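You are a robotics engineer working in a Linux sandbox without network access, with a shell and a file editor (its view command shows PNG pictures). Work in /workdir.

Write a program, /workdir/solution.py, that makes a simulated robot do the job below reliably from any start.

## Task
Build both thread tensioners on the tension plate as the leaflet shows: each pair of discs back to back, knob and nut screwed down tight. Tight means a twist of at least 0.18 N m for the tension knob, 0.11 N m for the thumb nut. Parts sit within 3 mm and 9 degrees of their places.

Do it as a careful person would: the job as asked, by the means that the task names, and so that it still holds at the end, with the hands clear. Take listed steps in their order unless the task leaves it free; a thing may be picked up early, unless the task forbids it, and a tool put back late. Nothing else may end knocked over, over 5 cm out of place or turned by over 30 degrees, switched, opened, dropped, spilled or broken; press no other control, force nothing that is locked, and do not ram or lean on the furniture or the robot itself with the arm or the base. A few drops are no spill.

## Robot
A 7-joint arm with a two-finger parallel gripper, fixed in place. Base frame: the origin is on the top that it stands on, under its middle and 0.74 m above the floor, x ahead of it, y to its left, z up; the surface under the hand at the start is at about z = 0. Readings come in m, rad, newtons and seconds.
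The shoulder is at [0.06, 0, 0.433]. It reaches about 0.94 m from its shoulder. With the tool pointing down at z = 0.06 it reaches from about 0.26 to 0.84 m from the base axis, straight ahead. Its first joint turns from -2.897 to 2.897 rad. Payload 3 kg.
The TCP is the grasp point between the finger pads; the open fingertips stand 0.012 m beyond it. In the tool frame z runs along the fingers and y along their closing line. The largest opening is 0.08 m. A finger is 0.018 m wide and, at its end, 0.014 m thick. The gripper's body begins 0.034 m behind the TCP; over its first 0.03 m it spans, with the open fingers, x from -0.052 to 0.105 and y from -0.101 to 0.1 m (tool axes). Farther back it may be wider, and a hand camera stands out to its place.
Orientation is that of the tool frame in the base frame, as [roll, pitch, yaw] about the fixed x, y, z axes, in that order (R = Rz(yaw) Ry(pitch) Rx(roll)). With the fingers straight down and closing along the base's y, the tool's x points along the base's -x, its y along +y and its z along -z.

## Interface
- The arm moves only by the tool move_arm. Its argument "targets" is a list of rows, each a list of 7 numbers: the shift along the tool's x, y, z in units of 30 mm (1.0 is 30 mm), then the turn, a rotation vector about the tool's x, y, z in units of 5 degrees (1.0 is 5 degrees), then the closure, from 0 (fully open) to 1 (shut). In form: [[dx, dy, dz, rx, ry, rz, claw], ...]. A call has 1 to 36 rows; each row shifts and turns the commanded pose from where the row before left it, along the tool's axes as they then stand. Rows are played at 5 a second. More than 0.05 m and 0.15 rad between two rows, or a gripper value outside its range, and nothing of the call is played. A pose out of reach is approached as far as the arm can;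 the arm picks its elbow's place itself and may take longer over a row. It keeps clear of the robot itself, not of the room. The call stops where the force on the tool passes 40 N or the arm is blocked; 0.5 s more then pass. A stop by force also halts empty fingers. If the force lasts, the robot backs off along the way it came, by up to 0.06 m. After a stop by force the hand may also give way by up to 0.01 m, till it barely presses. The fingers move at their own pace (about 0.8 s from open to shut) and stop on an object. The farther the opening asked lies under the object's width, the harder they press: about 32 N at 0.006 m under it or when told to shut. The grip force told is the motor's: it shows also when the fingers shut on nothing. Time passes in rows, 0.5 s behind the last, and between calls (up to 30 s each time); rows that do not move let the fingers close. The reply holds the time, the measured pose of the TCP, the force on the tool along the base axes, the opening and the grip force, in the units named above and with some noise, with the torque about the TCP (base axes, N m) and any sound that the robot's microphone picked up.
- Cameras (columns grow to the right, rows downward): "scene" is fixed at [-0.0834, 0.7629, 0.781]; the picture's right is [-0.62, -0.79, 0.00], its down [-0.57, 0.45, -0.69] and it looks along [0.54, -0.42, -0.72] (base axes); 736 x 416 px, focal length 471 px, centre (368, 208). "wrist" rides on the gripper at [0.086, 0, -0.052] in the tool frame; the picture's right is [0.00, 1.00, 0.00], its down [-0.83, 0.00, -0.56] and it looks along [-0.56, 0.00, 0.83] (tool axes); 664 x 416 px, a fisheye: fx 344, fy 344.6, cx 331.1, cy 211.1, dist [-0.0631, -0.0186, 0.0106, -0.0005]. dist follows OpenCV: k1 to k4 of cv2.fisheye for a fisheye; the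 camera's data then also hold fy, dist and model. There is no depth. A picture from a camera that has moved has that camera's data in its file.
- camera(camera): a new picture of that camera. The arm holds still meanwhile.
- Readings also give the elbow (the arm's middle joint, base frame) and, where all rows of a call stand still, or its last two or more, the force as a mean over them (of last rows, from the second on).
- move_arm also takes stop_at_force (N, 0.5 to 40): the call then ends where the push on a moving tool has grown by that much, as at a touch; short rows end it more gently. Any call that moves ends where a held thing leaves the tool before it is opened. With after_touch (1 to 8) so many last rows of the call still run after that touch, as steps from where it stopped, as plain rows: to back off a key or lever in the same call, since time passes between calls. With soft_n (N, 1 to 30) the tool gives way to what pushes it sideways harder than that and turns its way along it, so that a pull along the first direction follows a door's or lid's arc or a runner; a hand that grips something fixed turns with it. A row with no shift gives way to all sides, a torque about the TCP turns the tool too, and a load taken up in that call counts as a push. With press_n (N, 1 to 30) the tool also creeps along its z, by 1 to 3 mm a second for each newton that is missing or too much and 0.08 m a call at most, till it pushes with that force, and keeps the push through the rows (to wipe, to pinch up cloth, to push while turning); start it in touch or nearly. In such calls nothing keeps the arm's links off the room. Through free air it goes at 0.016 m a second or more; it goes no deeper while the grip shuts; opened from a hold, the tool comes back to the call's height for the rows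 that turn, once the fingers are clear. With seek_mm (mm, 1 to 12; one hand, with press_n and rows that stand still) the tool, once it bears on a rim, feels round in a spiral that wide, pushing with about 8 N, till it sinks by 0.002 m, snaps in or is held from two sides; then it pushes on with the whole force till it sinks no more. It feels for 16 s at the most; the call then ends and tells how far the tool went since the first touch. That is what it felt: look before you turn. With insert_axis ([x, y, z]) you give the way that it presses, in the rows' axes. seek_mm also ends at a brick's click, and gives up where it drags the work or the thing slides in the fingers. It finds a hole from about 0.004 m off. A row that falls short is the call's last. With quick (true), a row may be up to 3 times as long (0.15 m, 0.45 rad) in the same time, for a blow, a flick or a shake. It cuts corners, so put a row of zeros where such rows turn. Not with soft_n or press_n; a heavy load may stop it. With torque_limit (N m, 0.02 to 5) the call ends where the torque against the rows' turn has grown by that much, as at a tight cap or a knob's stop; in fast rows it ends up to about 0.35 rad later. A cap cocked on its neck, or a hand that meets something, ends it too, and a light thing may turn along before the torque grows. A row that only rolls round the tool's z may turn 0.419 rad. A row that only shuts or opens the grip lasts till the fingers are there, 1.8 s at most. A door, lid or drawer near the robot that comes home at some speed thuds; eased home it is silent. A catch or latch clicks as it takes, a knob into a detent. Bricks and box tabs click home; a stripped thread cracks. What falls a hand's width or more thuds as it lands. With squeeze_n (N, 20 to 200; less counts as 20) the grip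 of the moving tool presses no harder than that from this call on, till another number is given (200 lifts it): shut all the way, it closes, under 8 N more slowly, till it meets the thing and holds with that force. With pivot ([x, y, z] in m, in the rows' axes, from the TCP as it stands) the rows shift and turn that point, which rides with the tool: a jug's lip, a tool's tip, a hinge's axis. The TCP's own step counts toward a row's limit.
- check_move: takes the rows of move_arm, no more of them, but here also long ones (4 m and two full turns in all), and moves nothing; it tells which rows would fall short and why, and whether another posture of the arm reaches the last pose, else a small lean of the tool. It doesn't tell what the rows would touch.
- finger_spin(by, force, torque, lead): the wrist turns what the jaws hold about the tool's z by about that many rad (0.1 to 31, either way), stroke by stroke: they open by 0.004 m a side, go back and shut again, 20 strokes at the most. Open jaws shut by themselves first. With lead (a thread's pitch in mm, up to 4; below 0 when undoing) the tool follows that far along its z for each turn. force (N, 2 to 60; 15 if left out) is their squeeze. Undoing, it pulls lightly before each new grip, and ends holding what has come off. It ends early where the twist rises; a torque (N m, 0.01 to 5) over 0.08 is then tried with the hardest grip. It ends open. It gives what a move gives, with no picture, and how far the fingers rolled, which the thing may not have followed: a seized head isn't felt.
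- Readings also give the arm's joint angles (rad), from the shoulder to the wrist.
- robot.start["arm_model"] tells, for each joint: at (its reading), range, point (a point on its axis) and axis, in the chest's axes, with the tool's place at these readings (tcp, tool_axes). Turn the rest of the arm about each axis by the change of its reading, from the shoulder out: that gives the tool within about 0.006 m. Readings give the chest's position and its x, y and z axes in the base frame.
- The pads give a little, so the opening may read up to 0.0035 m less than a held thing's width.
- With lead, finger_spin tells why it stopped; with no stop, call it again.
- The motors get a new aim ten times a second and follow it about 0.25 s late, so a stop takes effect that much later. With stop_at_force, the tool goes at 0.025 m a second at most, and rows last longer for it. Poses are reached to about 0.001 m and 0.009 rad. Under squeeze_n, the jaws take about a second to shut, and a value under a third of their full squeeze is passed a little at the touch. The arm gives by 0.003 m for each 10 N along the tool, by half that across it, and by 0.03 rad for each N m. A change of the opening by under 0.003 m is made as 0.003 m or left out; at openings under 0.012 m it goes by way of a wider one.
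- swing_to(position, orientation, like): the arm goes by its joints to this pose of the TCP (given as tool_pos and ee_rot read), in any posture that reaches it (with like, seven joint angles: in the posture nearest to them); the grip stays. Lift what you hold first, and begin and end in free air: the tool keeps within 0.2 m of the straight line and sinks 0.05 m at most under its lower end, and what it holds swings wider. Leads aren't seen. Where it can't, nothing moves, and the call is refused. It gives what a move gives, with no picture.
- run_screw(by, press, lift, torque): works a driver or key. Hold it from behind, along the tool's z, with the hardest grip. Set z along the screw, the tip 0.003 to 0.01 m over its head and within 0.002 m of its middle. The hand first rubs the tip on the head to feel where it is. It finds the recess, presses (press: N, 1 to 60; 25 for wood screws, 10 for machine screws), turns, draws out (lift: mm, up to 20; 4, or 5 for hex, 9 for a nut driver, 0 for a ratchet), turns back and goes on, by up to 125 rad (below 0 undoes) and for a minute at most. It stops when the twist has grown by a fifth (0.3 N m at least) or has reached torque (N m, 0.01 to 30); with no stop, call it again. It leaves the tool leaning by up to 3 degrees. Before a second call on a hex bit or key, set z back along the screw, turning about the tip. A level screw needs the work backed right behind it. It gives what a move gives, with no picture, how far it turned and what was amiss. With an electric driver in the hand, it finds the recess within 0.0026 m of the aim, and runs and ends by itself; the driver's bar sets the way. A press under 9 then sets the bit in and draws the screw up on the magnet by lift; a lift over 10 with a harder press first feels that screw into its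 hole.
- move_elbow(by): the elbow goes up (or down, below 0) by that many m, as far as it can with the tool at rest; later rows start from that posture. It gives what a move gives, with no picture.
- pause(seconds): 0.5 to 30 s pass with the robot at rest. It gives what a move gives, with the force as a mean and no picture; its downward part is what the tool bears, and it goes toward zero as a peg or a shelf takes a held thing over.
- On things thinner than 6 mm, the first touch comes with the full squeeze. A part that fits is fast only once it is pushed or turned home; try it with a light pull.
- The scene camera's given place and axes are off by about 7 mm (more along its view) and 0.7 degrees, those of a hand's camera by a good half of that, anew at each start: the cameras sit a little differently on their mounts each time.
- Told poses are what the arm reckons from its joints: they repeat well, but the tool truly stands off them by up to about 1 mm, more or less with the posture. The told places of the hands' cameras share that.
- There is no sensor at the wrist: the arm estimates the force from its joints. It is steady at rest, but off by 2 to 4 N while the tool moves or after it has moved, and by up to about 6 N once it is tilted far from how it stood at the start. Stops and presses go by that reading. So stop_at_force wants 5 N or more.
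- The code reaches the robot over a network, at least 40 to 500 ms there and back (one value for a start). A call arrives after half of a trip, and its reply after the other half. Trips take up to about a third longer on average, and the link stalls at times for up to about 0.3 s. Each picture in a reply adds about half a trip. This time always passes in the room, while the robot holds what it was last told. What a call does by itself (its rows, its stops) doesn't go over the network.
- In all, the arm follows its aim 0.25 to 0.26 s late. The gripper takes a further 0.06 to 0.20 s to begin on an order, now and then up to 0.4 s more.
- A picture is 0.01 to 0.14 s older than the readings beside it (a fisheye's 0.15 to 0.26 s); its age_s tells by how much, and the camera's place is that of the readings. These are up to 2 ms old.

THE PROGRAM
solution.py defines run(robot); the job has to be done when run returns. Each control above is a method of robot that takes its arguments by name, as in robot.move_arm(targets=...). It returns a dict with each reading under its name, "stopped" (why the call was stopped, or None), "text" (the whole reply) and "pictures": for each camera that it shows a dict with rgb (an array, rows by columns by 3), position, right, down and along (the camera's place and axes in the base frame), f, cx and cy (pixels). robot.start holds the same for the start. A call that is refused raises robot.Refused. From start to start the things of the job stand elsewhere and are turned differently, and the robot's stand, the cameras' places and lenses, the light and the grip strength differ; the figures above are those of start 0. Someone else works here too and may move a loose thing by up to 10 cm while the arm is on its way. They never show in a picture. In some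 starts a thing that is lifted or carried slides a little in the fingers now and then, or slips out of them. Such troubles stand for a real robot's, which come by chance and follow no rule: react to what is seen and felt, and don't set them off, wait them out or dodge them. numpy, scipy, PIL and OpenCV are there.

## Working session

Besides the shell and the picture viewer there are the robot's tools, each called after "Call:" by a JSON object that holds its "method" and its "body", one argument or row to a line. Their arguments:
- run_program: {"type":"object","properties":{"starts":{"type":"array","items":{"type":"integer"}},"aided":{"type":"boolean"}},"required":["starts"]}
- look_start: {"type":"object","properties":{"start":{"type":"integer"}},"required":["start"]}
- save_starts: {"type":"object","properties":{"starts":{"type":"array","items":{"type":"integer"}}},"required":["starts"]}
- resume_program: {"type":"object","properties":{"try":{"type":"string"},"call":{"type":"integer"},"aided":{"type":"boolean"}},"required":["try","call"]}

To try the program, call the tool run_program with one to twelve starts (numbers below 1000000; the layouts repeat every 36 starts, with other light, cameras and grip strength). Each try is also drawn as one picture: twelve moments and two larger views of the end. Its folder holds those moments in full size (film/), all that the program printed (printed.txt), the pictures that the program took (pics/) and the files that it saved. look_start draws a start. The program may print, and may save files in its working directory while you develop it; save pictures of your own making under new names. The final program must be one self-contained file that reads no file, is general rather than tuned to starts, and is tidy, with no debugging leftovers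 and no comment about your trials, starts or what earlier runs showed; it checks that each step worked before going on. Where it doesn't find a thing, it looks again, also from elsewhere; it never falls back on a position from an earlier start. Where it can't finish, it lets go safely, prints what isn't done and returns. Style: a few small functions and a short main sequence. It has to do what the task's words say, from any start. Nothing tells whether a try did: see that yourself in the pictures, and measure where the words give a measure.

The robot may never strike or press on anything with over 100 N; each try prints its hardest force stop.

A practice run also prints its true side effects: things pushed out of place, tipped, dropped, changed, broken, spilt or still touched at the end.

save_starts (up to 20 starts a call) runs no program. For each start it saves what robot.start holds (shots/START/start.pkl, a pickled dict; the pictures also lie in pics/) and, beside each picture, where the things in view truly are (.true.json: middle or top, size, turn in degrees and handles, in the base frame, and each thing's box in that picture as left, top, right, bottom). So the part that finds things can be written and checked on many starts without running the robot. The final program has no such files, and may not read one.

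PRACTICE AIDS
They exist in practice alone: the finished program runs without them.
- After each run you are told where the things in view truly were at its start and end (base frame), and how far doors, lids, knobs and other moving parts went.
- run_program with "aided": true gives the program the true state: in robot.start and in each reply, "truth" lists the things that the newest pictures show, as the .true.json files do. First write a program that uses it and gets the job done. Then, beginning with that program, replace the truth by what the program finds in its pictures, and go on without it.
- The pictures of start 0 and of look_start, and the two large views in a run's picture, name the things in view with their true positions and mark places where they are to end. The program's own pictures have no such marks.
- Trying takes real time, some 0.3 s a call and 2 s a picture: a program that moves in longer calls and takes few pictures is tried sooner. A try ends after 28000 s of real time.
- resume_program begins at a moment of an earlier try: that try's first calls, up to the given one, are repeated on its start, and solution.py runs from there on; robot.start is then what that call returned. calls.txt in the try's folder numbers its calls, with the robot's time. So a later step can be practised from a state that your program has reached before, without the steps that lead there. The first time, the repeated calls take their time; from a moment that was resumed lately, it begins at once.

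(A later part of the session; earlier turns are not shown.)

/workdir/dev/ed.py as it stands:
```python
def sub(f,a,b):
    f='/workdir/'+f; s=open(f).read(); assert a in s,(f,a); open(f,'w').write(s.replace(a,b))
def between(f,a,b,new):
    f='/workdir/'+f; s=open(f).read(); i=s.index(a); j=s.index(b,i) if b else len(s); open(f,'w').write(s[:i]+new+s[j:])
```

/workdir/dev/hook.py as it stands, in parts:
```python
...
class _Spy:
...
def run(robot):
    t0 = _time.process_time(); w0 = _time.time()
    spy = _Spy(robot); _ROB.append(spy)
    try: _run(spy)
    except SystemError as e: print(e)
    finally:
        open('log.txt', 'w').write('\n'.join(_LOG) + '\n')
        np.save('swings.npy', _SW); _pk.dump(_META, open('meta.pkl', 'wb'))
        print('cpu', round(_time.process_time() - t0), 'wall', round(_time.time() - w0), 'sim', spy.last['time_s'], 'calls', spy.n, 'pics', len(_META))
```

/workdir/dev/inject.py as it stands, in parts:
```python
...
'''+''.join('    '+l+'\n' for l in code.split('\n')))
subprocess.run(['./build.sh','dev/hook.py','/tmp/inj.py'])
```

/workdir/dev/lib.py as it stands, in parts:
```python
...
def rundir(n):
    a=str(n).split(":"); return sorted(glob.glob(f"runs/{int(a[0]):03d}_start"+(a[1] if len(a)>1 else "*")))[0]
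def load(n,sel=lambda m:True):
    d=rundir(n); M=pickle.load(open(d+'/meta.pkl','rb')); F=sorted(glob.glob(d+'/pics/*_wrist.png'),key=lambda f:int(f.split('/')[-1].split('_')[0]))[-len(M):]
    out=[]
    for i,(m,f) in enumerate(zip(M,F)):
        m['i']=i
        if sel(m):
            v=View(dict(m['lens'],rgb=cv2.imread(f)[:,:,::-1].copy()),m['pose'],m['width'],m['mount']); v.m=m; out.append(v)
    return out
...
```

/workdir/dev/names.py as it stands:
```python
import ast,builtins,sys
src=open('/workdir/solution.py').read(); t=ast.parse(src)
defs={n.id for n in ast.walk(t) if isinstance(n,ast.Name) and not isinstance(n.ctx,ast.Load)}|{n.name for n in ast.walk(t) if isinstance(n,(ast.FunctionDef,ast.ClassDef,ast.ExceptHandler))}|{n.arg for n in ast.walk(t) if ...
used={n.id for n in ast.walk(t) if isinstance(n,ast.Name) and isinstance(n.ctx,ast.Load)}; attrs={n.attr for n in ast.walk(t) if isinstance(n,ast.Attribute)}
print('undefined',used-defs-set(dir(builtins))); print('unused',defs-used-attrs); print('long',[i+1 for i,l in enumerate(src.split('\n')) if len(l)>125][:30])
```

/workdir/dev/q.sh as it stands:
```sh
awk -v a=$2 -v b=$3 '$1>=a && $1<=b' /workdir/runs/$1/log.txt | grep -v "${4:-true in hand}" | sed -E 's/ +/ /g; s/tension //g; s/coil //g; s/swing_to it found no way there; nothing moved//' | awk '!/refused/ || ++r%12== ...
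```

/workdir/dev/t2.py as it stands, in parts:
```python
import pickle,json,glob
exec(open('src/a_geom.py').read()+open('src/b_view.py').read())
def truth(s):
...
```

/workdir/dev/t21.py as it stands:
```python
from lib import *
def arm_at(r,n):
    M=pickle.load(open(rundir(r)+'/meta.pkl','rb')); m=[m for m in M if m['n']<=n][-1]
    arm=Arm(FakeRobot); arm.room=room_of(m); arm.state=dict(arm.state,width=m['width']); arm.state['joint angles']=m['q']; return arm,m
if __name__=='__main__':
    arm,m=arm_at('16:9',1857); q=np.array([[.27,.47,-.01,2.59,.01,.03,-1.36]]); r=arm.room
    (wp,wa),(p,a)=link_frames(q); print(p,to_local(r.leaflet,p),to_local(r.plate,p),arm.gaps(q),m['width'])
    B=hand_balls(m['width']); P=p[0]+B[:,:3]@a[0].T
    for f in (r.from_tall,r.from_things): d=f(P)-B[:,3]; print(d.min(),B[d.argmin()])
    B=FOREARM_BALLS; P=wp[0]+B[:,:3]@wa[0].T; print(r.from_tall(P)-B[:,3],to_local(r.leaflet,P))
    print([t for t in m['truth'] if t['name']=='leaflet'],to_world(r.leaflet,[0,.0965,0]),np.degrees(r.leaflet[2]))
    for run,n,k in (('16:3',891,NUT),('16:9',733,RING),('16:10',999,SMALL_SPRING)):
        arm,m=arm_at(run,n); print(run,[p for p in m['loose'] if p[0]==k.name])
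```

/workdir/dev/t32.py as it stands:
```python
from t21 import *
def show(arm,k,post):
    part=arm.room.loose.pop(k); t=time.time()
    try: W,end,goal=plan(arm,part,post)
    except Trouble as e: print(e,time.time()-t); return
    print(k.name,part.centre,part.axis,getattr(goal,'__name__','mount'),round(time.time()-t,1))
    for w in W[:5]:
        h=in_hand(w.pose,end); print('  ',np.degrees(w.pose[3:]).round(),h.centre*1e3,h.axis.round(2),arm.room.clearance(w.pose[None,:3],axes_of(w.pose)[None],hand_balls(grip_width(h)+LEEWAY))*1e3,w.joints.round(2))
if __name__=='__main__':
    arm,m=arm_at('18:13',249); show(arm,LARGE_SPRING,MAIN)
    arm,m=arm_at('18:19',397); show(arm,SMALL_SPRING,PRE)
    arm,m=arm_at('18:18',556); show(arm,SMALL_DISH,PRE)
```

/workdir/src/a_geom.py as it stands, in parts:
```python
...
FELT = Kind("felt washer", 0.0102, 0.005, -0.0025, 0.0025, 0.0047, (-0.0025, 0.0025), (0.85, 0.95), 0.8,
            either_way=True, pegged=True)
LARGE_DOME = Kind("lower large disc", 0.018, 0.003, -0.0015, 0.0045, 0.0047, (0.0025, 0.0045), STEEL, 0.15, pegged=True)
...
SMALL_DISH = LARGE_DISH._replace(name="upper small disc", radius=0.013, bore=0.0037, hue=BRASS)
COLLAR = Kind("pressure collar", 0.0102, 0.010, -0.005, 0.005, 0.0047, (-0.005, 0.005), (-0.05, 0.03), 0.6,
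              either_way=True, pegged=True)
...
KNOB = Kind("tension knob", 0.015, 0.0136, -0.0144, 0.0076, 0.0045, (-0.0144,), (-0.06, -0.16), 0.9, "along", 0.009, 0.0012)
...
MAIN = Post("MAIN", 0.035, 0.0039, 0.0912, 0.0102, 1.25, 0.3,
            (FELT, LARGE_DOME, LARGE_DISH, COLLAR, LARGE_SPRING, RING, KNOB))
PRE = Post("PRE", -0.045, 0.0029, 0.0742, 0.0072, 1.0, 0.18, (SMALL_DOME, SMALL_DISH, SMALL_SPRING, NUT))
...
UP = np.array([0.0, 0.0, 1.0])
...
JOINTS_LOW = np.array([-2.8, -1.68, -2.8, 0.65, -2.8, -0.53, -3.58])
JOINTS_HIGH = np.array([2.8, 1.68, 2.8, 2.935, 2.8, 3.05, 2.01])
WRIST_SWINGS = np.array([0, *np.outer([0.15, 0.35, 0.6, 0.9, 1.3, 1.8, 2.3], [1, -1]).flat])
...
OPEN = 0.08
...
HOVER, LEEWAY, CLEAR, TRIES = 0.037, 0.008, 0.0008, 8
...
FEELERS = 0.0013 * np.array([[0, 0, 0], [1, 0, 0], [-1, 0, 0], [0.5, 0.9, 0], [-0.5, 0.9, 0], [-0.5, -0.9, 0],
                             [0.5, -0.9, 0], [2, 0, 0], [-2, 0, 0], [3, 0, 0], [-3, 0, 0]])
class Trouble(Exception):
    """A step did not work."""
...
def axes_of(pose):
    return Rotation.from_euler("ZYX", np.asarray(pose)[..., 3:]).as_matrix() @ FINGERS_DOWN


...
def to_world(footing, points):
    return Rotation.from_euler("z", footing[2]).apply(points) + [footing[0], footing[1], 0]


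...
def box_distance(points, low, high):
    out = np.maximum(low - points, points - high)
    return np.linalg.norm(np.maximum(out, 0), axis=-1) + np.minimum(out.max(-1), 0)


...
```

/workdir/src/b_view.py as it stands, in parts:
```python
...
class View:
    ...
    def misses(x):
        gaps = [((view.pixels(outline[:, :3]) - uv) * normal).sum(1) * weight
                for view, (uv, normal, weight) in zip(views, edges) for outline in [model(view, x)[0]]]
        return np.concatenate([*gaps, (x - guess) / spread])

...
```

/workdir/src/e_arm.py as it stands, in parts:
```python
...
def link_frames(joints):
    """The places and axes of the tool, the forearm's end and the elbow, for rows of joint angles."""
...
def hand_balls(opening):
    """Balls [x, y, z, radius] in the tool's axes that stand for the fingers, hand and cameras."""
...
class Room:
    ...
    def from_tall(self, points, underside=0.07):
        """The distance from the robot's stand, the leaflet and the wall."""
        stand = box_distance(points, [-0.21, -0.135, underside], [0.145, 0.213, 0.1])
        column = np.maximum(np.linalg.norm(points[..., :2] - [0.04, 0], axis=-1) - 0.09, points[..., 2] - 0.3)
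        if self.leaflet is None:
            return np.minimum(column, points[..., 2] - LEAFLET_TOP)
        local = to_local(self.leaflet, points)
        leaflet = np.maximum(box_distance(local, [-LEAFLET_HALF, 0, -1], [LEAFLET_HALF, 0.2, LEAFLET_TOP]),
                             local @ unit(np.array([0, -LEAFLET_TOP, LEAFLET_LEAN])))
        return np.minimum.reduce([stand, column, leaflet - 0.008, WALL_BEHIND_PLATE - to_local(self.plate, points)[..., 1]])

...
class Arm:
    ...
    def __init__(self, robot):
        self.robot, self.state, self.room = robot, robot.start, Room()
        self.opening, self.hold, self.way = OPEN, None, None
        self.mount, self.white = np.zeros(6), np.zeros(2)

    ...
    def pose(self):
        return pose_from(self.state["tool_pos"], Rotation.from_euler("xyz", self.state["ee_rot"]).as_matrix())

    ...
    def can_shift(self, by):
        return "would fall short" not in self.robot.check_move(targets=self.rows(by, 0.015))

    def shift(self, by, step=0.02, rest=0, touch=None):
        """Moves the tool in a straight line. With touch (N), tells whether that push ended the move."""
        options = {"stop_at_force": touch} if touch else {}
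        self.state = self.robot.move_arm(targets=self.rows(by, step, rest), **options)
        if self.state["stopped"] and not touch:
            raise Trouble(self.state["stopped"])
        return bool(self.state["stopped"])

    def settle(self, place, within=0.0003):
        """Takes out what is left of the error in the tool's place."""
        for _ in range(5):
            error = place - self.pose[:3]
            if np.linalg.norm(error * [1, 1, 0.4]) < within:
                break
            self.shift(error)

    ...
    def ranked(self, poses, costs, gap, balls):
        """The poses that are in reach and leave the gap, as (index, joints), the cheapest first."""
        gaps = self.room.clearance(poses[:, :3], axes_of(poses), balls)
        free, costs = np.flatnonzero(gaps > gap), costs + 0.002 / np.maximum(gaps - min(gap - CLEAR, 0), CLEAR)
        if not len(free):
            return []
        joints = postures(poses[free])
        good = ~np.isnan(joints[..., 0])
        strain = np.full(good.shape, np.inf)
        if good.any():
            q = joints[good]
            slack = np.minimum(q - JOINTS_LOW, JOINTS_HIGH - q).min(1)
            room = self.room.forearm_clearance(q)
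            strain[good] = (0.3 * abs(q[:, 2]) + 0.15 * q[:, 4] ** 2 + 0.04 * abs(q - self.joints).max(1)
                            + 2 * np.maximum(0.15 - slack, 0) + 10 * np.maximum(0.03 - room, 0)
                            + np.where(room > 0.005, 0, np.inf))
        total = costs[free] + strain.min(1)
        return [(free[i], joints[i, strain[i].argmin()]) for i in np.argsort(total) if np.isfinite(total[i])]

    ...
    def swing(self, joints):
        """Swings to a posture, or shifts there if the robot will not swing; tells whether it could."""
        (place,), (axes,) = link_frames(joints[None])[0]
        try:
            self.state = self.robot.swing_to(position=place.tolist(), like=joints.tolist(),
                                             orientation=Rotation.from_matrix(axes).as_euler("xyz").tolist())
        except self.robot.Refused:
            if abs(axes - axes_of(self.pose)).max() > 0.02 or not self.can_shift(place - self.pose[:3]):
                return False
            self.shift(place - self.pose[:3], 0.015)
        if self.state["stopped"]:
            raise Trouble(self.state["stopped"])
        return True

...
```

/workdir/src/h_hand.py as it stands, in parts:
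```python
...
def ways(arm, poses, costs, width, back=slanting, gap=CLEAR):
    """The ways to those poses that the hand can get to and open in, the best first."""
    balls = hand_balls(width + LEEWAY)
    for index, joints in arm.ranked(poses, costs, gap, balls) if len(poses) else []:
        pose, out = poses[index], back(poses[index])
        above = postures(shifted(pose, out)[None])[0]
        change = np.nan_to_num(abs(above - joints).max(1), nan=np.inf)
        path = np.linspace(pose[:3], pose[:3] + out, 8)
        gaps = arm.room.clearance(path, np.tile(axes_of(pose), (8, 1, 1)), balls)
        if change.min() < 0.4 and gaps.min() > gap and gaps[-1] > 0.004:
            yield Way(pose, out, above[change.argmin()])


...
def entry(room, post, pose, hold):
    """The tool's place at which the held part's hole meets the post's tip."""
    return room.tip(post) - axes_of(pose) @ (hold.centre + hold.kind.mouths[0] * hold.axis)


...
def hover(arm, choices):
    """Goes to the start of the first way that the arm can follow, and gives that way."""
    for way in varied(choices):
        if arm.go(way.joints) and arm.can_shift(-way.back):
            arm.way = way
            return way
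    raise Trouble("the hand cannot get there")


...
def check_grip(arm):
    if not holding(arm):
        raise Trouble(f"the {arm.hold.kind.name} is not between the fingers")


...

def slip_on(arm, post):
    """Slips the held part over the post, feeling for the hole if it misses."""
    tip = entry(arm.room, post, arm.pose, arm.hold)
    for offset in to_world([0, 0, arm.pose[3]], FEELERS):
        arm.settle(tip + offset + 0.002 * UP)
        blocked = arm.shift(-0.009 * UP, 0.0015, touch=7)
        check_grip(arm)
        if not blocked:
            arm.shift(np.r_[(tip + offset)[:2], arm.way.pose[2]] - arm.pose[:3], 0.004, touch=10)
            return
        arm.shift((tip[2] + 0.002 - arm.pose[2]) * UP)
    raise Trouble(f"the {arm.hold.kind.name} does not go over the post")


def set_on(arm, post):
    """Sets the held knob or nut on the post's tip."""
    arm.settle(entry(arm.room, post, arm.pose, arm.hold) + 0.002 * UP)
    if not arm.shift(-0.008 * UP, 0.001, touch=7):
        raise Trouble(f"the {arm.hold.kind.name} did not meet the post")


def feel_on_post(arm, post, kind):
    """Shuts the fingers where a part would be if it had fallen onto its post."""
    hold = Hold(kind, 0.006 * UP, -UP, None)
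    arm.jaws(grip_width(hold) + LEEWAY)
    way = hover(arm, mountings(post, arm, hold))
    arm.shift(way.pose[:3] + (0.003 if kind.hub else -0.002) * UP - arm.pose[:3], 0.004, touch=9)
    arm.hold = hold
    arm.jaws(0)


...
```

```bash
cd /workdir && export OMP_NUM_THREADS=1 && cat > /tmp/e1.py <<'E'
import sys; sys.path.insert(0,'/workdir/dev')
from ed import *
sub('dev/hook.py','''    spy = _Spy(robot); _ROB.append(spy)
''','''    spy = _Spy(robot); _ROB.append(spy)
    import threading, os
    guard = threading.Timer(2700, lambda: (open('log.txt', 'w').write('\\n'.join(_LOG) + '\\n'), os._exit(3))); guard.daemon = True; guard.start()
''')
E
python3 /tmp/e1.py; ps aux --sort=-%cpu | head -4 | cut -c1-150; timeout 100 python3 - <<'E'
import sys; sys.path.insert(0,'/workdir/dev')
from t21 import *
np.set_printoptions(precision=2)
A=np.load('runs/024_start6/sw.npy')
def tilt(a,b):
    ax=link_frames(np.linspace(a,b,30))[0][1]; up=ax[:,2,:]; t=np.degrees(np.arccos(np.clip(up@up[0],-1,1))); return t.max().round(),t[-1].round()
for a in A: print(int(a[0]),a[8:15],link_frames(a[None,8:15])[0][0],tilt(a[1:8],a[8:15]),abs(a[15:]-a[8:15]).max().round(2))
E
cut -c1-170 runs/024_start6/log.txt | grep -v refused
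```

```text
USER       PID %CPU %MEM    VSZ   RSS TTY      STAT START   TIME COMMAND
root         1  0.3  0.3  66012 13668 ?        S<Ll Dec23   3:24 /process_api --firecracker-init --addr 0.0.0.0:2024 --max-ws-buffer-size 32768 --bloc
root      4563  0.3  0.0      0     0 ?        I    03:46   2:06 [kdamond.0]
1 [ 0.87  0.16 -0.57  2.98  0.06 -0.25 -2.86] [[0.41 0.08 0.18]] (np.float64(17.0), np.float64(17.0)) 0.14
0 [-0.41 -0.37  0.87  2.9   0.01  0.35  1.13] [[0.41 0.11 0.27]] (np.float64(34.0), np.float64(34.0)) 3.87
1 [ 1.51  0.13 -1.11  2.98  0.86  0.16 -1.05] [[0.35 0.04 0.16]] (np.float64(17.0), np.float64(17.0)) 0.09
1 [ 0.42  0.2   0.04  2.93 -0.48  0.02 -2.53] [[0.32 0.17 0.14]] (np.float64(4.0), np.float64(0.0)) 0.07
1 [-1.2   0.13  1.45  2.98  2.12  0.11 -2.96] [[0.28 0.04 0.16]] (np.float64(17.0), np.float64(17.0)) 0.12
1 [-0.   -0.66 -1.04  3.   -0.9   0.74 -2.87] [[ 0.27 -0.21  0.25]] (np.float64(18.0), np.float64(17.0)) 0.01
1 [ 0.96 -0.55 -0.63  2.99 -0.51  0.68 -1.9 ] [[0.33 0.14 0.28]] (np.float64(0.0), np.float64(0.0)) 0.02
1 [ 0.94  0.55 -0.    2.52  0.    0.07 -1.35] [[0.32 0.35 0.07]] (np.float64(5.0), np.float64(0.0)) 0.04
0 [-0.05 -0.38 -0.57  2.85 -2.12 -0.34 -1.82] [[ 0.39 -0.04  0.34]] (np.float64(37.0), np.float64(37.0)) 2.08
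1 [ 0.2  -0.7  -0.24  2.91 -0.2   0.92 -1.6 ] [[ 0.37 -0.01  0.35]] (np.float64(3.0), np.float64(0.0)) 0.01
1 [-0.74  0.32  1.34  2.7  -0.02  0.37  1.59] [[0.36 0.29 0.22]] (np.float64(17.0), np.float64(17.0)) 0.05
1 [ 1.88 -0.17 -1.11  2.6   0.25  0.61 -1.7 ] [[0.35 0.33 0.29]] (np.float64(34.0), np.float64(34.0)) 0.05
0 [ 1.29  0.48 -0.62  2.81  0.16 -0.13  1.23] [[0.39 0.15 0.12]] (np.float64(13.0), np.float64(0.0)) 2.95
1 [-0.13 -0.37 -0.79  2.71 -0.55  1.02 -3.5 ] [[ 0.25 -0.29  0.29]] (np.float64(7.0), np.float64(0.0)) 0.01
1 [ 0.18 -0.9  -1.25  2.97 -0.76  0.9   1.68] [[ 0.29 -0.16  0.27]] (np.float64(34.0), np.float64(34.0)) 0.04
0 [ 1.12  0.42 -0.28  2.82  2.2   0.14 -0.69] [[0.25 0.09 0.1 ]] (np.float64(17.0), np.float64(17.0)) 3.0
1 [ 0.59 -0.49  0.29  2.95  0.21  0.67 -1.93] [[0.28 0.23 0.29]] (np.float64(23.0), np.float64(17.0)) 0.03
1 [-0.36 -0.25 -0.    2.81 -0.    0.58 -0.11] [[ 0.4  -0.13  0.28]] (np.float64(1.0), np.float64(0.0)) 0.01
1 [-1.54 -0.52  1.05  2.84 -0.05  0.1  -2.28] [[ 0.42 -0.26  0.35]] (np.float64(37.0), np.float64(37.0)) 1.07
   7      8 inspect [0.381, 0.265, 0.023] upper large disc 0.81 tilt 0 [0, 1] ('large tension disc', [1.0, 0.8, 0.0], 0)
   7      8 plan mount [380.96 264.83  22.53] [0. 0. 1.]
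  12     15 again [-0.04  0.21  0.04] 0.8 0.81  2
  16     22 hold [-0.16  0.    5.63] [ 0.  0. -1.] 0.0345 36.7 [0.38 0.26 0.03 1.83 0.   0.  ]
  18     24    true in hand large tension disc [1.05 1.29 0.77] 0 pic 3
  29     57    true in hand large tension disc [0.94 0.42 0.87] 1 pic 4
  36     90 posture off 36 [ 0.43  0.27 -0.35 -0.29 -0.18  0.77  1.07] [-1.54 -0.52  1.05  2.84 -0.05  0.1  -2.28]
  36     92   stopped swing_to the held thing left the tool; the commanded pose is now the measured one
```

```bash
cd /workdir && export OMP_NUM_THREADS=1 && cat > /tmp/e1.py <<'E'
import sys; sys.path.insert(0,'/workdir/dev')
from ed import *
sub('src/a_geom.py','2.8, 2.935, 2.8,','2.8, 3.01, 2.8,')
sub('src/e_arm.py','0.15 * q[:, 4] ** 2','0.15 * abs(q[:, 4]) ** 3')
sub('src/e_arm.py','''            if abs(axes - axes_of(self.pose)).max() > 0.02 or not self.can_shift(place - self.pose[:3]):
''','''            straight = abs(axes - axes_of(self.pose)).max() < 0.02 and abs(joints - self.joints)[4] < 1
            if not (straight and self.can_shift(place - self.pose[:3])):
''')
between('src/h_hand.py','def slip_on','def feel_on_post','''def slip_on(arm, post):
    """Slips the held part over the post, feeling for the hole if it misses."""
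    tip = entry(arm.room, post, arm.pose, arm.hold)
    above = 0.002
    for aim in tip + to_world([0, 0, arm.pose[3]], FEELERS):
        arm.settle(aim + above * UP)
        blocked = arm.shift(-(above + 0.007) * UP, 0.0015, touch=7)
        check_grip(arm)
        if not blocked:
            arm.shift(np.r_[aim[:2], arm.way.pose[2]] - arm.pose[:3], 0.004, touch=10)
            return
        above = max(above, arm.pose[2] + 0.0015 - tip[2])
        arm.shift((tip[2] + above - arm.pose[2]) * UP)
    raise Trouble(f"the {arm.hold.kind.name} does not go over the post")


def set_on(arm, post):
    """Sets the held knob or nut on the post's tip, also if it has slid down in the fingers."""
    arm.settle(entry(arm.room, post, arm.pose, arm.hold) + 0.008 * UP)
    if not arm.shift(-0.014 * UP, 0.001, touch=7):
        raise Trouble(f"the {arm.hold.kind.name} did not meet the post")


''')
E
python3 /tmp/e1.py; grep -c "guard" dev/hook.py; cat > /tmp/t.py <<'E'
import sys; sys.path.insert(0,'/workdir/dev')
from t32 import *
for k,post in ((FELT,MAIN),(LARGE_DOME,MAIN),(COLLAR,MAIN),(SMALL_DISH,PRE)):
    arm,m=arm_at('21:6',160); show(arm,k,post)
arm,m=arm_at('18:18',556); show(arm,SMALL_DISH,PRE)
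E
timeout 200 python3 /tmp/t.py | awk '!/^  /{n=0} n++<4' | cut -c1-150; ./build.sh; timeout 60 python3 dev/names.py; ./build.sh dev/hook.py
```

```text
1
felt washer [ 0.1752 -0.1811  0.0205] [0. 0. 1.] mount 1.4
   [120. -10.  -0.] [0. 0. 6.] [-0.17 -0.   -0.98] [4.957] [-1.12  0.51  0.22  2.98  0.46 -0.19 -3.46]
   [105. -10.  -0.] [-0. -0.  6.] [-0.17 -0.   -0.98] [4.957] [-1.24  0.52  0.28  2.99  0.43 -0.2  -3.24]
   [165. -10.  -0.] [-0. -0.  6.] [-0.17 -0.   -0.98] [4.957] [-0.95  0.56  0.24  2.95  0.8  -0.29  1.91]
lower large disc [ 0.2793 -0.0894  0.0155] [0. 0. 1.] mount 1.3
   [ 0. 10.  0.] [ 0. -0.  9.] [ 0.17  0.   -0.98] [2.9578] [-0.23  0.51 -0.02  2.95  0.23 -0.15 -0.48]
   [-15.  10.   0.] [ 0. -0.  9.] [ 0.17  0.   -0.98] [2.9578] [-0.33  0.5  -0.03  2.95  0.01 -0.13 -0.11]
   [15. 10.  0.] [0. 0. 9.] [ 0.17  0.   -0.98] [2.9578] [-0.14  0.52 -0.07  2.95  0.25 -0.18 -0.71]
pressure collar [ 0.1813 -0.0823  0.023 ] [0. 0. 1.] mount 1.7
   [-180.  -20.   -0.] [ 0. -0.  6.] [-0.34 -0.   -0.94] [4.2432] [-0.23  0.58  0.18  2.96  1.24 -0.13  1.86]
   [-30.  37.   0.] [-0.  0.  6.] [ 0.6  0.  -0.8] [4.6609] [-0.68  0.48  0.04  2.91 -0.22  0.41  0.12]
   [-15.  37.   0.] [-0. -0.  6.] [ 0.6  0.  -0.8] [4.6609] [-0.37  0.48 -0.11  2.92 -0.22  0.39  0.01]
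upper small disc [ 0.2333 -0.0378  0.0225] [0. 0. 1.] mount 1.2
   [30. 20.  0.] [-0. -0.  6.] [ 0.34  0.   -0.94] [5.7216] [ 0.38  0.54 -0.07  2.97  0.9  -0.05 -1.1 ]
   [-30.  20.   0.] [ 0. -0.  6.] [ 0.34  0.   -0.94] [5.7215] [-0.53  0.48  0.04  2.99 -0.52  0.02  0.56]
   [15. 20.  0.] [0. 0. 6.] [ 0.34  0.   -0.94] [4.8187] [ 0.22  0.5  -0.09  3.    0.54 -0.01 -0.67]
upper small disc [0.2042 0.0182 0.0225] [0. 0. 1.] mount 1.2
   [30. 30.  0.] [-0.  0.  6.] [ 0.5   0.   -0.87] [4.731] [ 0.99  0.56 -0.33  2.94  0.9   0.31 -0.8 ]
   [-15.  30.   0.] [ 0. -0.  6.] [ 0.5   0.   -0.87] [4.731] [ 0.19  0.47  0.02  2.94  0.85  0.3  -0.4 ]
   [-30.  30.   0.] [-0.  0.  6.] [ 0.5   0.   -0.87] [4.731] [-0.19  0.48  0.25  2.96  0.82  0.22 -0.27]
1415 solution.py
undefined set()
unused {'__init__', None, 'run', '_'}
long []
1511 solution.py
```

```bash
cd /workdir && export OMP_NUM_THREADS=1 && cat > /tmp/t.py <<'E'
import sys; sys.path.insert(0,'/workdir/dev')
from t21 import *
import re
np.set_printoptions(precision=3)
def g(q):
    (p,),(a,)=link_frames(np.array([q]))[0]; B=hand_balls(.034); P=p+B[:,:3]@a.T
    st=box_distance(P,[-0.21,-0.135,.07],[0.145,0.213,0.1])-B[:,3]; co=np.maximum(np.linalg.norm(P[:,:2]-[.04,0],axis=-1)-.09,P[:,2]-.3)-B[:,3]
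    return np.round(q,2),p,round(st.min(),3),B[st.argmin(),:3],round(co.min(),3)
for q in ([.99,.56,-.33,2.94,.9,.31,-.8],[.19,.47,.02,2.94,.85,.3,-.4],[-.19,.48,.25,2.96,.82,.22,-.27],[.22,.51,-.28,2.97,-.2,.3,-.11],[.14,.48,-.01,2.91,.22,.4,-.1],[-.31,.48,-.03,2.93,-.51,.39,.2]): print(*g(q))
print('reached')
for r in '18:18 21:6 18:1 17:4 21:15'.split():
    M=pickle.load(open(rundir(r)+'/meta.pkl','rb'))
    for o in sorted([g(m['q']) for m in M if not m['hold']],key=lambda o:o[2])[:2]: print(r,*o)
E
timeout 200 python3 /tmp/t.py; awk '$1>=150 && $1<=168 || $1>=330 && $1<=560' runs/021_start6/log.txt | sed -E 's/ +/ /g; s/swing_to it found no way there; nothing moved//' | grep "refused\|hold" | awk '!/refused/{r=0} r++<3' | cut -c1-120
```

```text
[ 0.99  0.56 -0.33  2.94  0.9   0.31 -0.8 ] [0.206 0.019 0.065] 0.019 [ 0.009  0.09  -0.047] 0.005
[ 0.19  0.47  0.02  2.94  0.85  0.3  -0.4 ] [0.209 0.017 0.065] 0.042 [ 0.095  0.    -0.063] 0.007
[-0.19  0.48  0.25  2.96  0.82  0.22 -0.27] [0.211 0.017 0.065] 0.023 [ 0.009 -0.09  -0.047] 0.016
[ 0.22  0.51 -0.28  2.97 -0.2   0.3  -0.11] [ 0.188 -0.049  0.065] 0.023 [0.009 0.031 0.012] 0.009
[ 0.14  0.48 -0.01  2.91  0.22  0.4  -0.1 ] [0.209 0.018 0.065] 0.049 [ 0.095  0.    -0.063] 0.015
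[-0.31  0.48 -0.03  2.93 -0.51  0.39  0.2 ] [ 0.19  -0.05   0.066] 0.032 [ 0.009 -0.031  0.012] 0.005
reached
18:18 [ 0.68  0.37  0.09  2.79 -2.12  0.04 -0.52] [0.164 0.208 0.105] 0.01 [-0.009 -0.017  0.012] 0.075
18:18 [-0.3   0.74  0.52  2.9  -0.34  0.18  0.83] [0.175 0.165 0.056] 0.013 [ 0.009 -0.09  -0.047] 0.047
21:6 [-0.05  0.51 -0.18  2.8  -2.11  0.18  0.86] [ 0.24  -0.029  0.063] 0.008 [ 0.009  0.09  -0.047] 0.022
21:6 [ 0.7   0.57  0.01  2.72  0.21  0.62 -0.03] [0.194 0.131 0.053] 0.015 [ 0.009  0.09  -0.047] 0.061
18:1 [-0.96  0.58 -0.15  2.97 -0.21 -0.41 -0.88] [ 0.182 -0.22   0.06 ] 0.017 [ 0.009  0.09  -0.047] 0.083
18:1 [-1.05  0.45 -0.03  2.9  -0.    0.31 -0.03] [ 0.145 -0.167  0.065] 0.017 [0.009 0.017 0.012] 0.029
17:4 [ 1.47  0.63 -0.31  2.68  2.19  0.23  1.36] [0.234 0.172 0.051] 0.012 [-0.009 -0.09  -0.047] 0.07
17:4 [ 0.39  0.58  0.5   2.96  0.69 -0.42  0.96] [0.239 0.176 0.076] 0.02 [ 0.009 -0.09  -0.047] 0.07
21:15 [ 0.92  0.59 -0.02  2.77  2.18  0.14  1.6 ] [0.202 0.098 0.052] 0.011 [-0.046 -0.018 -0.05 ] 0.024
21:15 [-0.26  0.62 -0.07  2.8   1.17 -0.2  -1.99] [ 0.228 -0.195  0.063] 0.031 [ 0.009  0.09  -0.047] 0.084
 168 301 hold [-0.53 0. 6.21] [ 0.69 -0. -0.72] 0.029 36.9 [ 0.18 0.12 0.02 0.52 0.77 -0.01]
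 342 600 hold [-0.28 -0. 6.28] [ 0. 0. -1.] 0.0345 36.8 [ 0.38 0.26 0.03 -2.35 0. 0. ]
 368 637 hold [-1.06 -0. 5.98] [ 0.6 0. -0.8] 0.0194 37.1 [ 0.18 -0.08 0.03 -0.52 0.64 0. ]
 395 674 hold [-0.11 -0. 7.48] [-0. -0. -1.] 0.0136 37.6 [ 0.57 0.37 0.02 0.79 0. -0. ]
 422 713 hold [-0.15 -0. 8.81] [-0. -0. -1.] 0.0321 36.8 [ 0.29 -0.21 0.01 -1.83 -0. -0. ]
 452 752 hold [-0.74 -0. 6.47] [ 0. 0. -1.] 0.029 37.4 [ 0.33 0.35 0.02 -0.78 0. 0.01]
 485 884 hold [0.28 0. 7.88] [ 0. 0. -1.] 0.0246 37.1 [0.48 0.25 0.02 0.78 0. 0. ]
 514 926 hold [0.28 0. 5.73] [ 0.34 0. -0.94] 0.0249 36.9 [ 0.24 -0.03 0.03 0.79 0.35 0. ]
 516 927 refused  [ 0. 0.45 0.32 2.67 2.44 -0.46 -2.91]
 518 930 refused  [ 0.03 -0.44 0. 2.78 0. 0.81 -0.49]
```

```bash
cd /workdir && export OMP_NUM_THREADS=1 && cat > /tmp/e1.py <<'E'
import sys; sys.path.insert(0,'/workdir/dev')
from ed import *
sub('src/e_arm.py','axis=-1) - 0.09, points','axis=-1) - 0.098, points')
sub('src/e_arm.py','self.opening, self.hold, self.way = OPEN, None, None','self.opening, self.hold, self.way, self.unreached = OPEN, None, None, []')
sub('src/h_hand.py','''    balls = hand_balls(width + LEEWAY)
''','''    balls = hand_balls(width + LEEWAY)
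    costs = costs + sum(2 * (abs(poses - pose).max(1) < 0.012) for pose in arm.unreached)
''')
sub('src/h_hand.py','''            arm.way = way
            return way
''','''            arm.way = way
            return way
        arm.unreached.append(way.pose)
''')
E
python3 /tmp/e1.py; cat > /tmp/t.py <<'E'
import sys; sys.path.insert(0,'/workdir/dev')
from t32 import *
for k,post in ((COLLAR,MAIN),(KNOB,MAIN)):
    arm,m=arm_at('21:6',156); show(arm,k,post)
arm,m=arm_at('18:18',556); show(arm,SMALL_DISH,PRE)
arm,m=arm_at('18:18',300); show(arm,COLLAR,MAIN)
E
timeout 200 python3 /tmp/t.py | awk '!/^  /{n=0} n++<4' | cut -c1-150; ./build.sh; timeout 60 python3 dev/names.py; ./build.sh dev/hook.py
```

```text
pressure collar [ 0.1813 -0.0823  0.023 ] [0. 0. 1.] mount 1.7
   [-180.  -20.   -0.] [ 0. -0.  6.] [-0.34 -0.   -0.94] [4.2432] [-0.23  0.58  0.18  2.96  1.24 -0.13  1.86]
   [-15.  37.   0.] [-0. -0.  6.] [ 0.6  0.  -0.8] [4.6609] [-0.61  0.48  0.02  2.9  -0.51  0.43  0.21]
   [-30.  37.   0.] [-0.  0.  6.] [ 0.6  0.  -0.8] [4.2191] [-0.68  0.48  0.04  2.91 -0.22  0.41  0.12]
tension knob [0.1784 0.1217 0.0144] [0. 0. 1.] standings 1.4
   [-180.  -20.   -0.] [-3.  0.  6.] [-0.34 -0.   -0.94] [4.1031] [ 0.16  0.6   0.5   2.98  0.72 -0.11 -3.22]
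   [30. 44.  0.] [-0.  0.  6.] [ 0.69  0.   -0.72] [3.6601] [ 0.72  0.57 -0.    2.72  0.23  0.63 -0.05]
   [15. 44.  0.] [-3.  0.  6.] [ 0.69  0.   -0.72] [5.7441] [ 0.73  0.56 -0.06  2.73  0.52  0.65 -0.15]
upper small disc [0.2042 0.0182 0.0225] [0. 0. 1.] mount 1.2
   [-30.  30.   0.] [-0.  0.  6.] [ 0.5   0.   -0.87] [4.731] [-0.19  0.48  0.25  2.96  0.82  0.22 -0.27]
   [-0. 37.  0.] [-0.  0.  6.] [ 0.6  0.  -0.8] [4.1986] [ 0.14  0.48 -0.01  2.91  0.22  0.4  -0.1 ]
   [15. 37.  0.] [0. 0. 6.] [ 0.6  0.  -0.8] [4.1986] [ 0.12  0.48  0.    2.91 -0.22  0.4   0.09]
pressure collar [ 0.1841 -0.0489  0.023 ] [0. 0. 1.] mount 1.7
   [15. 44.  0.] [-3.  0.  6.] [ 0.69  0.   -0.72] [5.3186] [-0.08  0.51 -0.08  2.88 -0.52  0.52  0.13]
   [30. 44.  0.] [-3.  0.  6.] [ 0.69  0.   -0.72] [5.3186] [ 0.63  0.59 -0.4   2.94 -0.    0.39 -0.32]
   [-165.  -20.   -0.] [0. 0. 6.] [-0.34 -0.   -0.94] [3.1897] [-0.19  0.63  0.34  2.99  1.21 -0.26  1.85]
1417 solution.py
undefined set()
unused {None, 'run', '_', '__init__'}
long []
1513 solution.py
```

Call:
{"method": "run_program", "body": {
  "starts": [36,42,54,52,59,61,62,69],
  "aided": true
}}

```text
start 36: the program ran to its end; ended at 1201 s after 581 calls; force stops 0; side effects: none; picture: runs/025_start36/film.png
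truly, at the start (base frame, m): felt washer middle [0.143, 0.426, 0.021], turned 160.0 degrees; large tension disc middle [0.272, 0.379, 0.017], turned 160.0 degrees; large tension disc middle [0.59, 0.338, 0.021], turned -174.0 degrees; pressure collar middle [0.232, 0.468, 0.023], turned 160.0 degrees; large coil spring middle [0.791, 0.265, 0.008], turned -12.0 degrees; scale ring middle [0.303, 0.261, 0.006], turned 80.0 degrees; small tension disc middle [0.665, 0.275, 0.017], turned -174.0 degrees; small tension disc middle [0.296, 0.445, 0.021], turned 160.0 degrees; small coil spring middle [0.578, 0.19, 0.012], turned 144.0 degrees; tension knob middle [0.191, 0.544, 0.015], turned -159.0 degrees; thumb nut middle [0.772, 0.44, 0.009], turned -47.0 degrees; peg board middle [0.22, 0.435, 0.012], turned 160.0 degrees
truly, at the end (base frame, m): large tension disc middle [0.39, 0.315, 0.044], turned 146.0 degrees; large tension disc middle [0.391, 0.315, 0.05], turned -159.0 degrees; pressure collar middle [0.39, 0.315, 0.054], turned 130.0 degrees; scale ring middle [0.391, 0.316, 0.08], turned 65.0 degrees; small tension disc middle [0.47, 0.315, 0.039], turned -116.0 degrees; small tension disc middle [0.47, 0.315, 0.045], turned 160.0 degrees; small coil spring middle [0.47, 0.314, 0.056], turned 158.0 degrees; tension knob middle [0.39, 0.315, 0.097], turned -136.0 degrees; thumb nut middle [0.47, 0.315, 0.077], turned 37.0 degrees; peg board middle [0.662, 0.31, 0.012], turned -174.0 degrees; leaflet middle [0.452, 0.046, 0.133], turned 174.0 degrees; peg board middle [0.22, 0.435, 0.012], turned 160.0 degrees
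 215    402 ASIDE tension knob
 250    471 ASIDE thumb nut
 427    733 ASIDE tension knob
Both tensioners are built and tight.
cpu 120 wall 1245 sim 1201.1 calls 581 pics 112

start 42: the program ran to its end; ended at 888 s after 483 calls; force stops 0; side effects: none; picture: runs/025_start42/film.png
truly, at the start (base frame, m): felt washer middle [0.175, -0.18, 0.021], turned -139.0 degrees; large tension disc middle [0.278, -0.089, 0.017], turned -139.0 degrees; large tension disc middle [0.38, 0.264, 0.021], turned -144.0 degrees; pressure collar middle [0.18, -0.082, 0.023], turned -139.0 degrees; large coil spring middle [0.573, 0.373, 0.008], turned 111.0 degrees; scale ring middle [0.288, -0.214, 0.006], turned 142.0 degrees; small tension disc middle [0.477, 0.249, 0.017], turned -144.0 degrees; small tension disc middle [0.232, -0.036, 0.021], turned -139.0 degrees; small coil spring middle [0.541, 0.33, 0.02], turned 160.0 degrees; tension knob middle [0.177, 0.121, 0.011], turned 128.0 degrees; thumb nut middle [0.657, 0.352, 0.009], turned 38.0 degrees; leaflet middle [0.569, -0.048, 0.133], turned -140.0 degrees; peg board middle [0.457, 0.277, 0.012], turned -144.0 degrees
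truly, at the end (base frame, m): large tension disc middle [0.371, 0.039, 0.044], turned -78.0 degrees; large tension disc middle [0.372, 0.039, 0.05], turned 171.0 degrees; pressure collar middle [0.371, 0.039, 0.054], turned -106.0 degrees; scale ring middle [0.371, 0.039, 0.08], turned -113.0 degrees; small tension disc middle [0.428, 0.096, 0.039], turned -99.0 degrees; small tension disc middle [0.428, 0.096, 0.045], turned -94.0 degrees; small coil spring middle [0.429, 0.095, 0.056], turned 115.0 degrees; tension knob middle [0.371, 0.039, 0.097], turned 139.0 degrees; thumb nut middle [0.428, 0.096, 0.077], turned 48.0 degrees; leaflet middle [0.569, -0.048, 0.133], turned -140.0 degrees; peg board middle [0.456, 0.277, 0.012], turned -144.0 degrees; peg board middle [0.204, -0.108, 0.012], turned -139.0 degrees
 159    261 ASIDE tension knob
Both tensioners are built and tight.
cpu 91 wall 1005 sim 887.9 calls 480 pics 79

start 54: the program ran to its end; ended at 957 s after 522 calls; force stops 0; side effects: none; picture: runs/025_start54/film.png
truly, at the start (base frame, m): felt washer middle [0.23, -0.136, 0.021], turned -107.0 degrees; large tension disc middle [0.271, -0.004, 0.017], turned -107.0 degrees; large tension disc middle [0.237, 0.43, 0.021], turned -97.0 degrees; pressure collar middle [0.184, -0.049, 0.023], turned -107.0 degrees; large coil spring middle [0.295, 0.449, 0.016], turned 15.0 degrees; scale ring middle [0.395, -0.058, 0.006], turned -14.0 degrees; small tension disc middle [0.315, 0.49, 0.017], turned -97.0 degrees; small tension disc middle [0.205, 0.017, 0.021], turned -107.0 degrees; small coil spring middle [0.401, 0.515, 0.012], turned -158.0 degrees; tension knob middle [0.158, 0.17, 0.011], turned -18.0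 degrees; thumb nut middle [0.195, 0.351, 0.009], turned -28.0 degrees; leaflet middle [0.503, 0.226, 0.133], turned -85.0 degrees; peg board middle [0.28, 0.494, 0.012], turned -97.0 degrees
truly, at the end (base frame, m): large tension disc middle [0.285, 0.19, 0.044], turned -93.0 degrees; large tension disc middle [0.285, 0.19, 0.05], turned -113.0 degrees; pressure collar middle [0.286, 0.19, 0.054], turned -54.0 degrees; scale ring middle [0.285, 0.19, 0.08], turned -15.0 degrees; small tension disc middle [0.285, 0.27, 0.039], turned 173.0 degrees; small tension disc middle [0.285, 0.27, 0.045], turned 13.0 degrees; small coil spring middle [0.285, 0.269, 0.056], turned -174.0 degrees; tension knob middle [0.285, 0.19, 0.097], turned 32.0 degrees; thumb nut middle [0.285, 0.27, 0.077], turned -17.0 degrees; leaflet middle [0.503, 0.226, 0.133], turned -85.0 degrees; peg board middle [0.28, 0.494, 0.012], turned -97.0 degrees; peg board middle [0.217, -0.059, 0.012], turned -107.0 degrees
 162    276 ASIDE tension knob
Both tensioners are built and tight.
cpu 90 wall 1035 sim 956.8 calls 508 pics 81

start 52: the program ran to its end; ended at 866 s after 433 calls; force stops 0; side effects: none; picture: runs/025_start52/film.png
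truly, at the start (base frame, m): felt washer middle [0.213, 0.328, 0.021], turned -176.0 degrees; large tension disc middle [0.351, 0.339, 0.017], turned -176.0 degrees; large tension disc middle [0.72, 0.295, 0.021], turned -165.0 degrees; pressure collar middle [0.277, 0.403, 0.023], turned -176.0 degrees; large coil spring middle [0.57, 0.251, 0.008], turned -62.0 degrees; scale ring middle [0.253, 0.218, 0.006], turned 151.0 degrees; small tension disc middle [0.805, 0.245, 0.017], turned -165.0 degrees; small tension disc middle [0.345, 0.409, 0.021], turned -176.0 degrees; small coil spring middle [0.62, 0.437, 0.012], turned -60.0 degrees; tension knob middle [0.45, 0.394, 0.011], turned 60.0 degrees; thumb nut middle [0.668, 0.406, 0.009], turned -147.0 degrees; peg board middle [0.279, 0.369, 0.012], turned -176.0 degrees; leaflet middle [0.455, 0.037, 0.133], turned 177.0 degrees
truly, at the end (base frame, m): large tension disc middle [0.49, 0.315, 0.044], turned -175.0 degrees; large tension disc middle [0.491, 0.315, 0.05], turned -135.0 degrees; pressure collar middle [0.49, 0.315, 0.054], turned 169.0 degrees; scale ring middle [0.489, 0.315, 0.08], turned 105.0 degrees; small tension disc middle [0.57, 0.315, 0.039], turned -60.0 degrees; small tension disc middle [0.57, 0.315, 0.045], turned 154.0 degrees; small coil spring middle [0.57, 0.315, 0.056], turned -46.0 degrees; tension knob middle [0.49, 0.315, 0.097], turned 20.0 degrees; thumb nut middle [0.57, 0.315, 0.077], turned -135.0 degrees; peg board middle [0.795, 0.279, 0.012], turned -165.0 degrees; leaflet middle [0.455, 0.037, 0.133], turned 177.0 degrees; peg board middle [0.279, 0.368, 0.012], turned -176.0 degrees
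Both tensioners are built and tight.
cpu 77 wall 919 sim 865.7 calls 433 pics 76

start 59: the program ran to its end; ended at 1232 s after 729 calls; force stops 0; side effects: none; picture: runs/025_start59/film.png
truly, at the start (base frame, m): felt washer middle [0.305, 0.091, 0.021], turned 118.0 degrees; large tension disc middle [0.369, -0.031, 0.017], turned 118.0 degrees; large tension disc middle [0.579, -0.314, 0.021], turned 138.0 degrees; pressure collar middle [0.399, 0.063, 0.023], turned 118.0 degrees; large coil spring middle [0.727, -0.488, 0.008], turned 57.0 degrees; scale ring middle [0.338, 0.139, 0.014], turned -105.0 degrees; small tension disc middle [0.584, -0.413, 0.017], turned 138.0 degrees; small tension disc middle [0.431, 0.002, 0.021], turned 118.0 degrees; small coil spring middle [0.676, -0.454, 0.02], turned 169.0 degrees; tension knob middle [0.457, -0.333, 0.011], turned -16.0 degrees; thumb nut middle [0.679, -0.234, 0.009], turned -36.0 degrees; leaflet middle [0.235, -0.422, 0.133], turned 145.0 degrees; peg board middle [0.608, -0.387, 0.012], turned 138.0 degrees
truly, at the end (base frame, m): felt washer middle [0.428, -0.194, 0.043], turned 149.0 degrees; large tension disc middle [0.369, -0.031, 0.017], turned 118.0 degrees; large tension disc middle [0.579, -0.314, 0.021], turned 138.0 degrees; pressure collar middle [0.399, 0.063, 0.023], turned 118.0 degrees; large coil spring middle [0.727, -0.488, 0.008], turned 57.0 degrees; scale ring middle [0.338, 0.139, 0.014], turned -105.0 degrees; small tension disc middle [0.584, -0.413, 0.017], turned 138.0 degrees; small tension disc middle [0.431, 0.002, 0.021], turned 118.0 degrees; small coil spring middle [0.676, -0.454, 0.02], turned 169.0 degrees; tension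 knob middle [0.457, -0.333, 0.011], turned -16.0 degrees; thumb nut middle [0.679, -0.234, 0.009], turned -36.0 degrees; peg board middle [0.368, 0.047, 0.012], turned 118.0 degrees
 152    238 POKE felt washer [  0.17   0.13 -24.65] 0.0076
Setback with the felt washer: the felt washer is not between the fingers
Setback with the felt washer: the felt washer is not to be seen
dev limit
cpu 257 wall 1312 sim 1232.0 calls 729 pics 221

start 61: the program ran to its end; ended at 878 s after 451 calls; force stops 0; side effects: none; picture: runs/025_start61/film.png
truly, at the start (base frame, m): felt washer middle [0.287, -0.169, 0.021], turned -140.0 degrees; large tension disc middle [0.394, -0.081, 0.017], turned -140.0 degrees; large tension disc middle [0.615, 0.234, 0.021], turned -130.0 degrees; pressure collar middle [0.296, -0.071, 0.023], turned -140.0 degrees; large coil spring middle [0.686, 0.398, 0.007], turned 49.0 degrees; scale ring middle [0.361, 0.12, 0.006], turned -87.0 degrees; small tension disc middle [0.713, 0.242, 0.017], turned -130.0 degrees; small tension disc middle [0.349, -0.027, 0.021], turned -140.0 degrees; small coil spring middle [0.622, 0.09, 0.012], turned -64.0 degrees; tension knob middle [0.26, 0.082, 0.011], turned -128.0 degrees; thumb nut middle [0.54, 0.298, 0.009], turned -112.0 degrees; peg board middle [0.686, 0.265, 0.012], turned -130.0 degrees; leaflet middle [0.666, -0.111, 0.133], turned -150.0 degrees; peg board middle [0.318, -0.098, 0.012], turned -140.0 degrees
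truly, at the end (base frame, m): large tension disc middle [0.477, 0.074, 0.044], turned -125.0 degrees; large tension disc middle [0.477, 0.074, 0.05], turned -160.0 degrees; pressure collar middle [0.477, 0.074, 0.054], turned -111.0 degrees; scale ring middle [0.477, 0.074, 0.08], turned -101.0 degrees; small tension disc middle [0.534, 0.131, 0.039], turned -85.0 degrees; small tension disc middle [0.533, 0.131, 0.045], turned -95.0 degrees; small coil spring middle [0.534, 0.131, 0.056], turned -95.0 degrees; tension knob middle [0.477, 0.074, 0.097], turned 2.0 degrees; thumb nut middle [0.534, 0.131, 0.077], turned -101.0 degrees; peg board middle [0.686, 0.265, 0.012], turned -130.0 degrees; leaflet middle [0.666, -0.111, 0.133], turned -150.0 degrees; peg board middle [0.318, -0.099, 0.012], turned -140.0 degrees
Both tensioners are built and tight.
cpu 84 wall 961 sim 877.8 calls 451 pics 78

start 62: the program ran to its end; ended at 846 s after 455 calls; force stops 0; side effects: none; picture: runs/025_start62/film.png
truly, at the start (base frame, m): felt washer middle [0.023, -0.248, 0.021], turned 176.0 degrees; large tension disc middle [0.161, -0.259, 0.017], turned 176.0 degrees; large tension disc middle [0.6, -0.225, 0.021], turned 173.0 degrees; pressure collar middle [0.097, -0.184, 0.023], turned 176.0 degrees; large coil spring middle [0.501, -0.203, 0.008], turned 56.0 degrees; scale ring middle [0.293, -0.21, 0.006], turned 27.0 degrees; small tension disc middle [0.661, -0.302, 0.017], turned 173.0 degrees; small tension disc middle [0.166, -0.189, 0.021], turned 176.0 degrees; small coil spring middle [0.628, -0.275, 0.02], turned 49.0 degrees; tension knob middle [0.109, -0.39, 0.011], turned -161.0 degrees; thumb nut middle [0.416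, -0.194, 0.009], turned -13.0 degrees; leaflet middle [0.502, -0.498, 0.133], turned 177.0 degrees; peg board middle [0.095, -0.219, 0.012], turned 176.0 degrees
truly, at the end (base frame, m): large tension disc middle [0.34, -0.285, 0.044], turned -139.0 degrees; large tension disc middle [0.339, -0.286, 0.05], turned 129.0 degrees; pressure collar middle [0.341, -0.285, 0.054], turned -140.0 degrees; scale ring middle [0.34, -0.284, 0.08], turned 26.0 degrees; small tension disc middle [0.42, -0.285, 0.039], turned -142.0 degrees; small tension disc middle [0.419, -0.285, 0.045], turned 134.0 degrees; small coil spring middle [0.419, -0.285, 0.056], turned 20.0 degrees; tension knob middle [0.34, -0.285, 0.097], turned -122.0 degrees; thumb nut middle [0.42, -0.285, 0.077], turned 23.0 degrees; leaflet middle [0.502, -0.498, 0.133], turned 177.0 degrees; peg board middle [0.665, -0.267, 0.012], turned 173.0 degrees; peg board middle [0.095, -0.219, 0.012], turned 176.0 degrees
Both tensioners are built and tight.
cpu 77 wall 910 sim 845.6 calls 455 pics 75

start 69: the program ran to its end; ended at 926 s after 496 calls; force stops 0; side effects: none; picture: runs/025_start69/film.png
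truly, at the start (base frame, m): felt washer middle [-0.003, 0.393, 0.021], turned -176.0 degrees; large tension disc middle [0.134, 0.403, 0.017], turned -176.0 degrees; large tension disc middle [0.533, 0.409, 0.021], turned 160.0 degrees; pressure collar middle [0.061, 0.468, 0.023], turned -176.0 degrees; large coil spring middle [0.413, 0.397, 0.008], turned -119.0 degrees; scale ring middle [0.173, 0.422, 0.011], turned -133.0 degrees; small tension disc middle [0.575, 0.32, 0.017], turned 160.0 degrees; small tension disc middle [0.129, 0.472, 0.021], turned -176.0 degrees; small coil spring middle [0.514, 0.324, 0.02], turned 113.0 degrees; tension knob middle [0.159, 0.236, 0.011], turned 168.0 degrees; thumb nut middle [0.455, 0.212, 0.009], turned -128.0 degrees; leaflet middle [0.438, 0.056, 0.133], turned 175.0 degrees; peg board middle [0.586, 0.353, 0.012], turned 160.0 degrees
truly, at the end (base frame, m): large tension disc middle [0.29, 0.314, 0.044], turned 139.0 degrees; large tension disc middle [0.29, 0.315, 0.05], turned 145.0 degrees; pressure collar middle [0.29, 0.315, 0.054], turned 154.0 degrees; scale ring middle [0.29, 0.315, 0.08], turned -133.0 degrees; small tension disc middle [0.37, 0.315, 0.039], turned -155.0 degrees; small tension disc middle [0.37, 0.315, 0.045], turned 139.0 degrees; small coil spring middle [0.369, 0.315, 0.056], turned 144.0 degrees; tension knob middle [0.29, 0.315, 0.097], turned 141.0 degrees; thumb nut middle [0.37, 0.315, 0.077], turned -56.0 degrees; leaflet middle [0.438, 0.056, 0.133], turned 175.0 degrees; peg board middle [0.586, 0.353, 0.012], turned 160.0 degrees; peg board middle [0.063, 0.433, 0.012], turned -176.0 degrees
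 187    302 ASIDE tension knob
Both tensioners are built and tight.
cpu 104 wall 1049 sim 925.8 calls 496 pics 92
```

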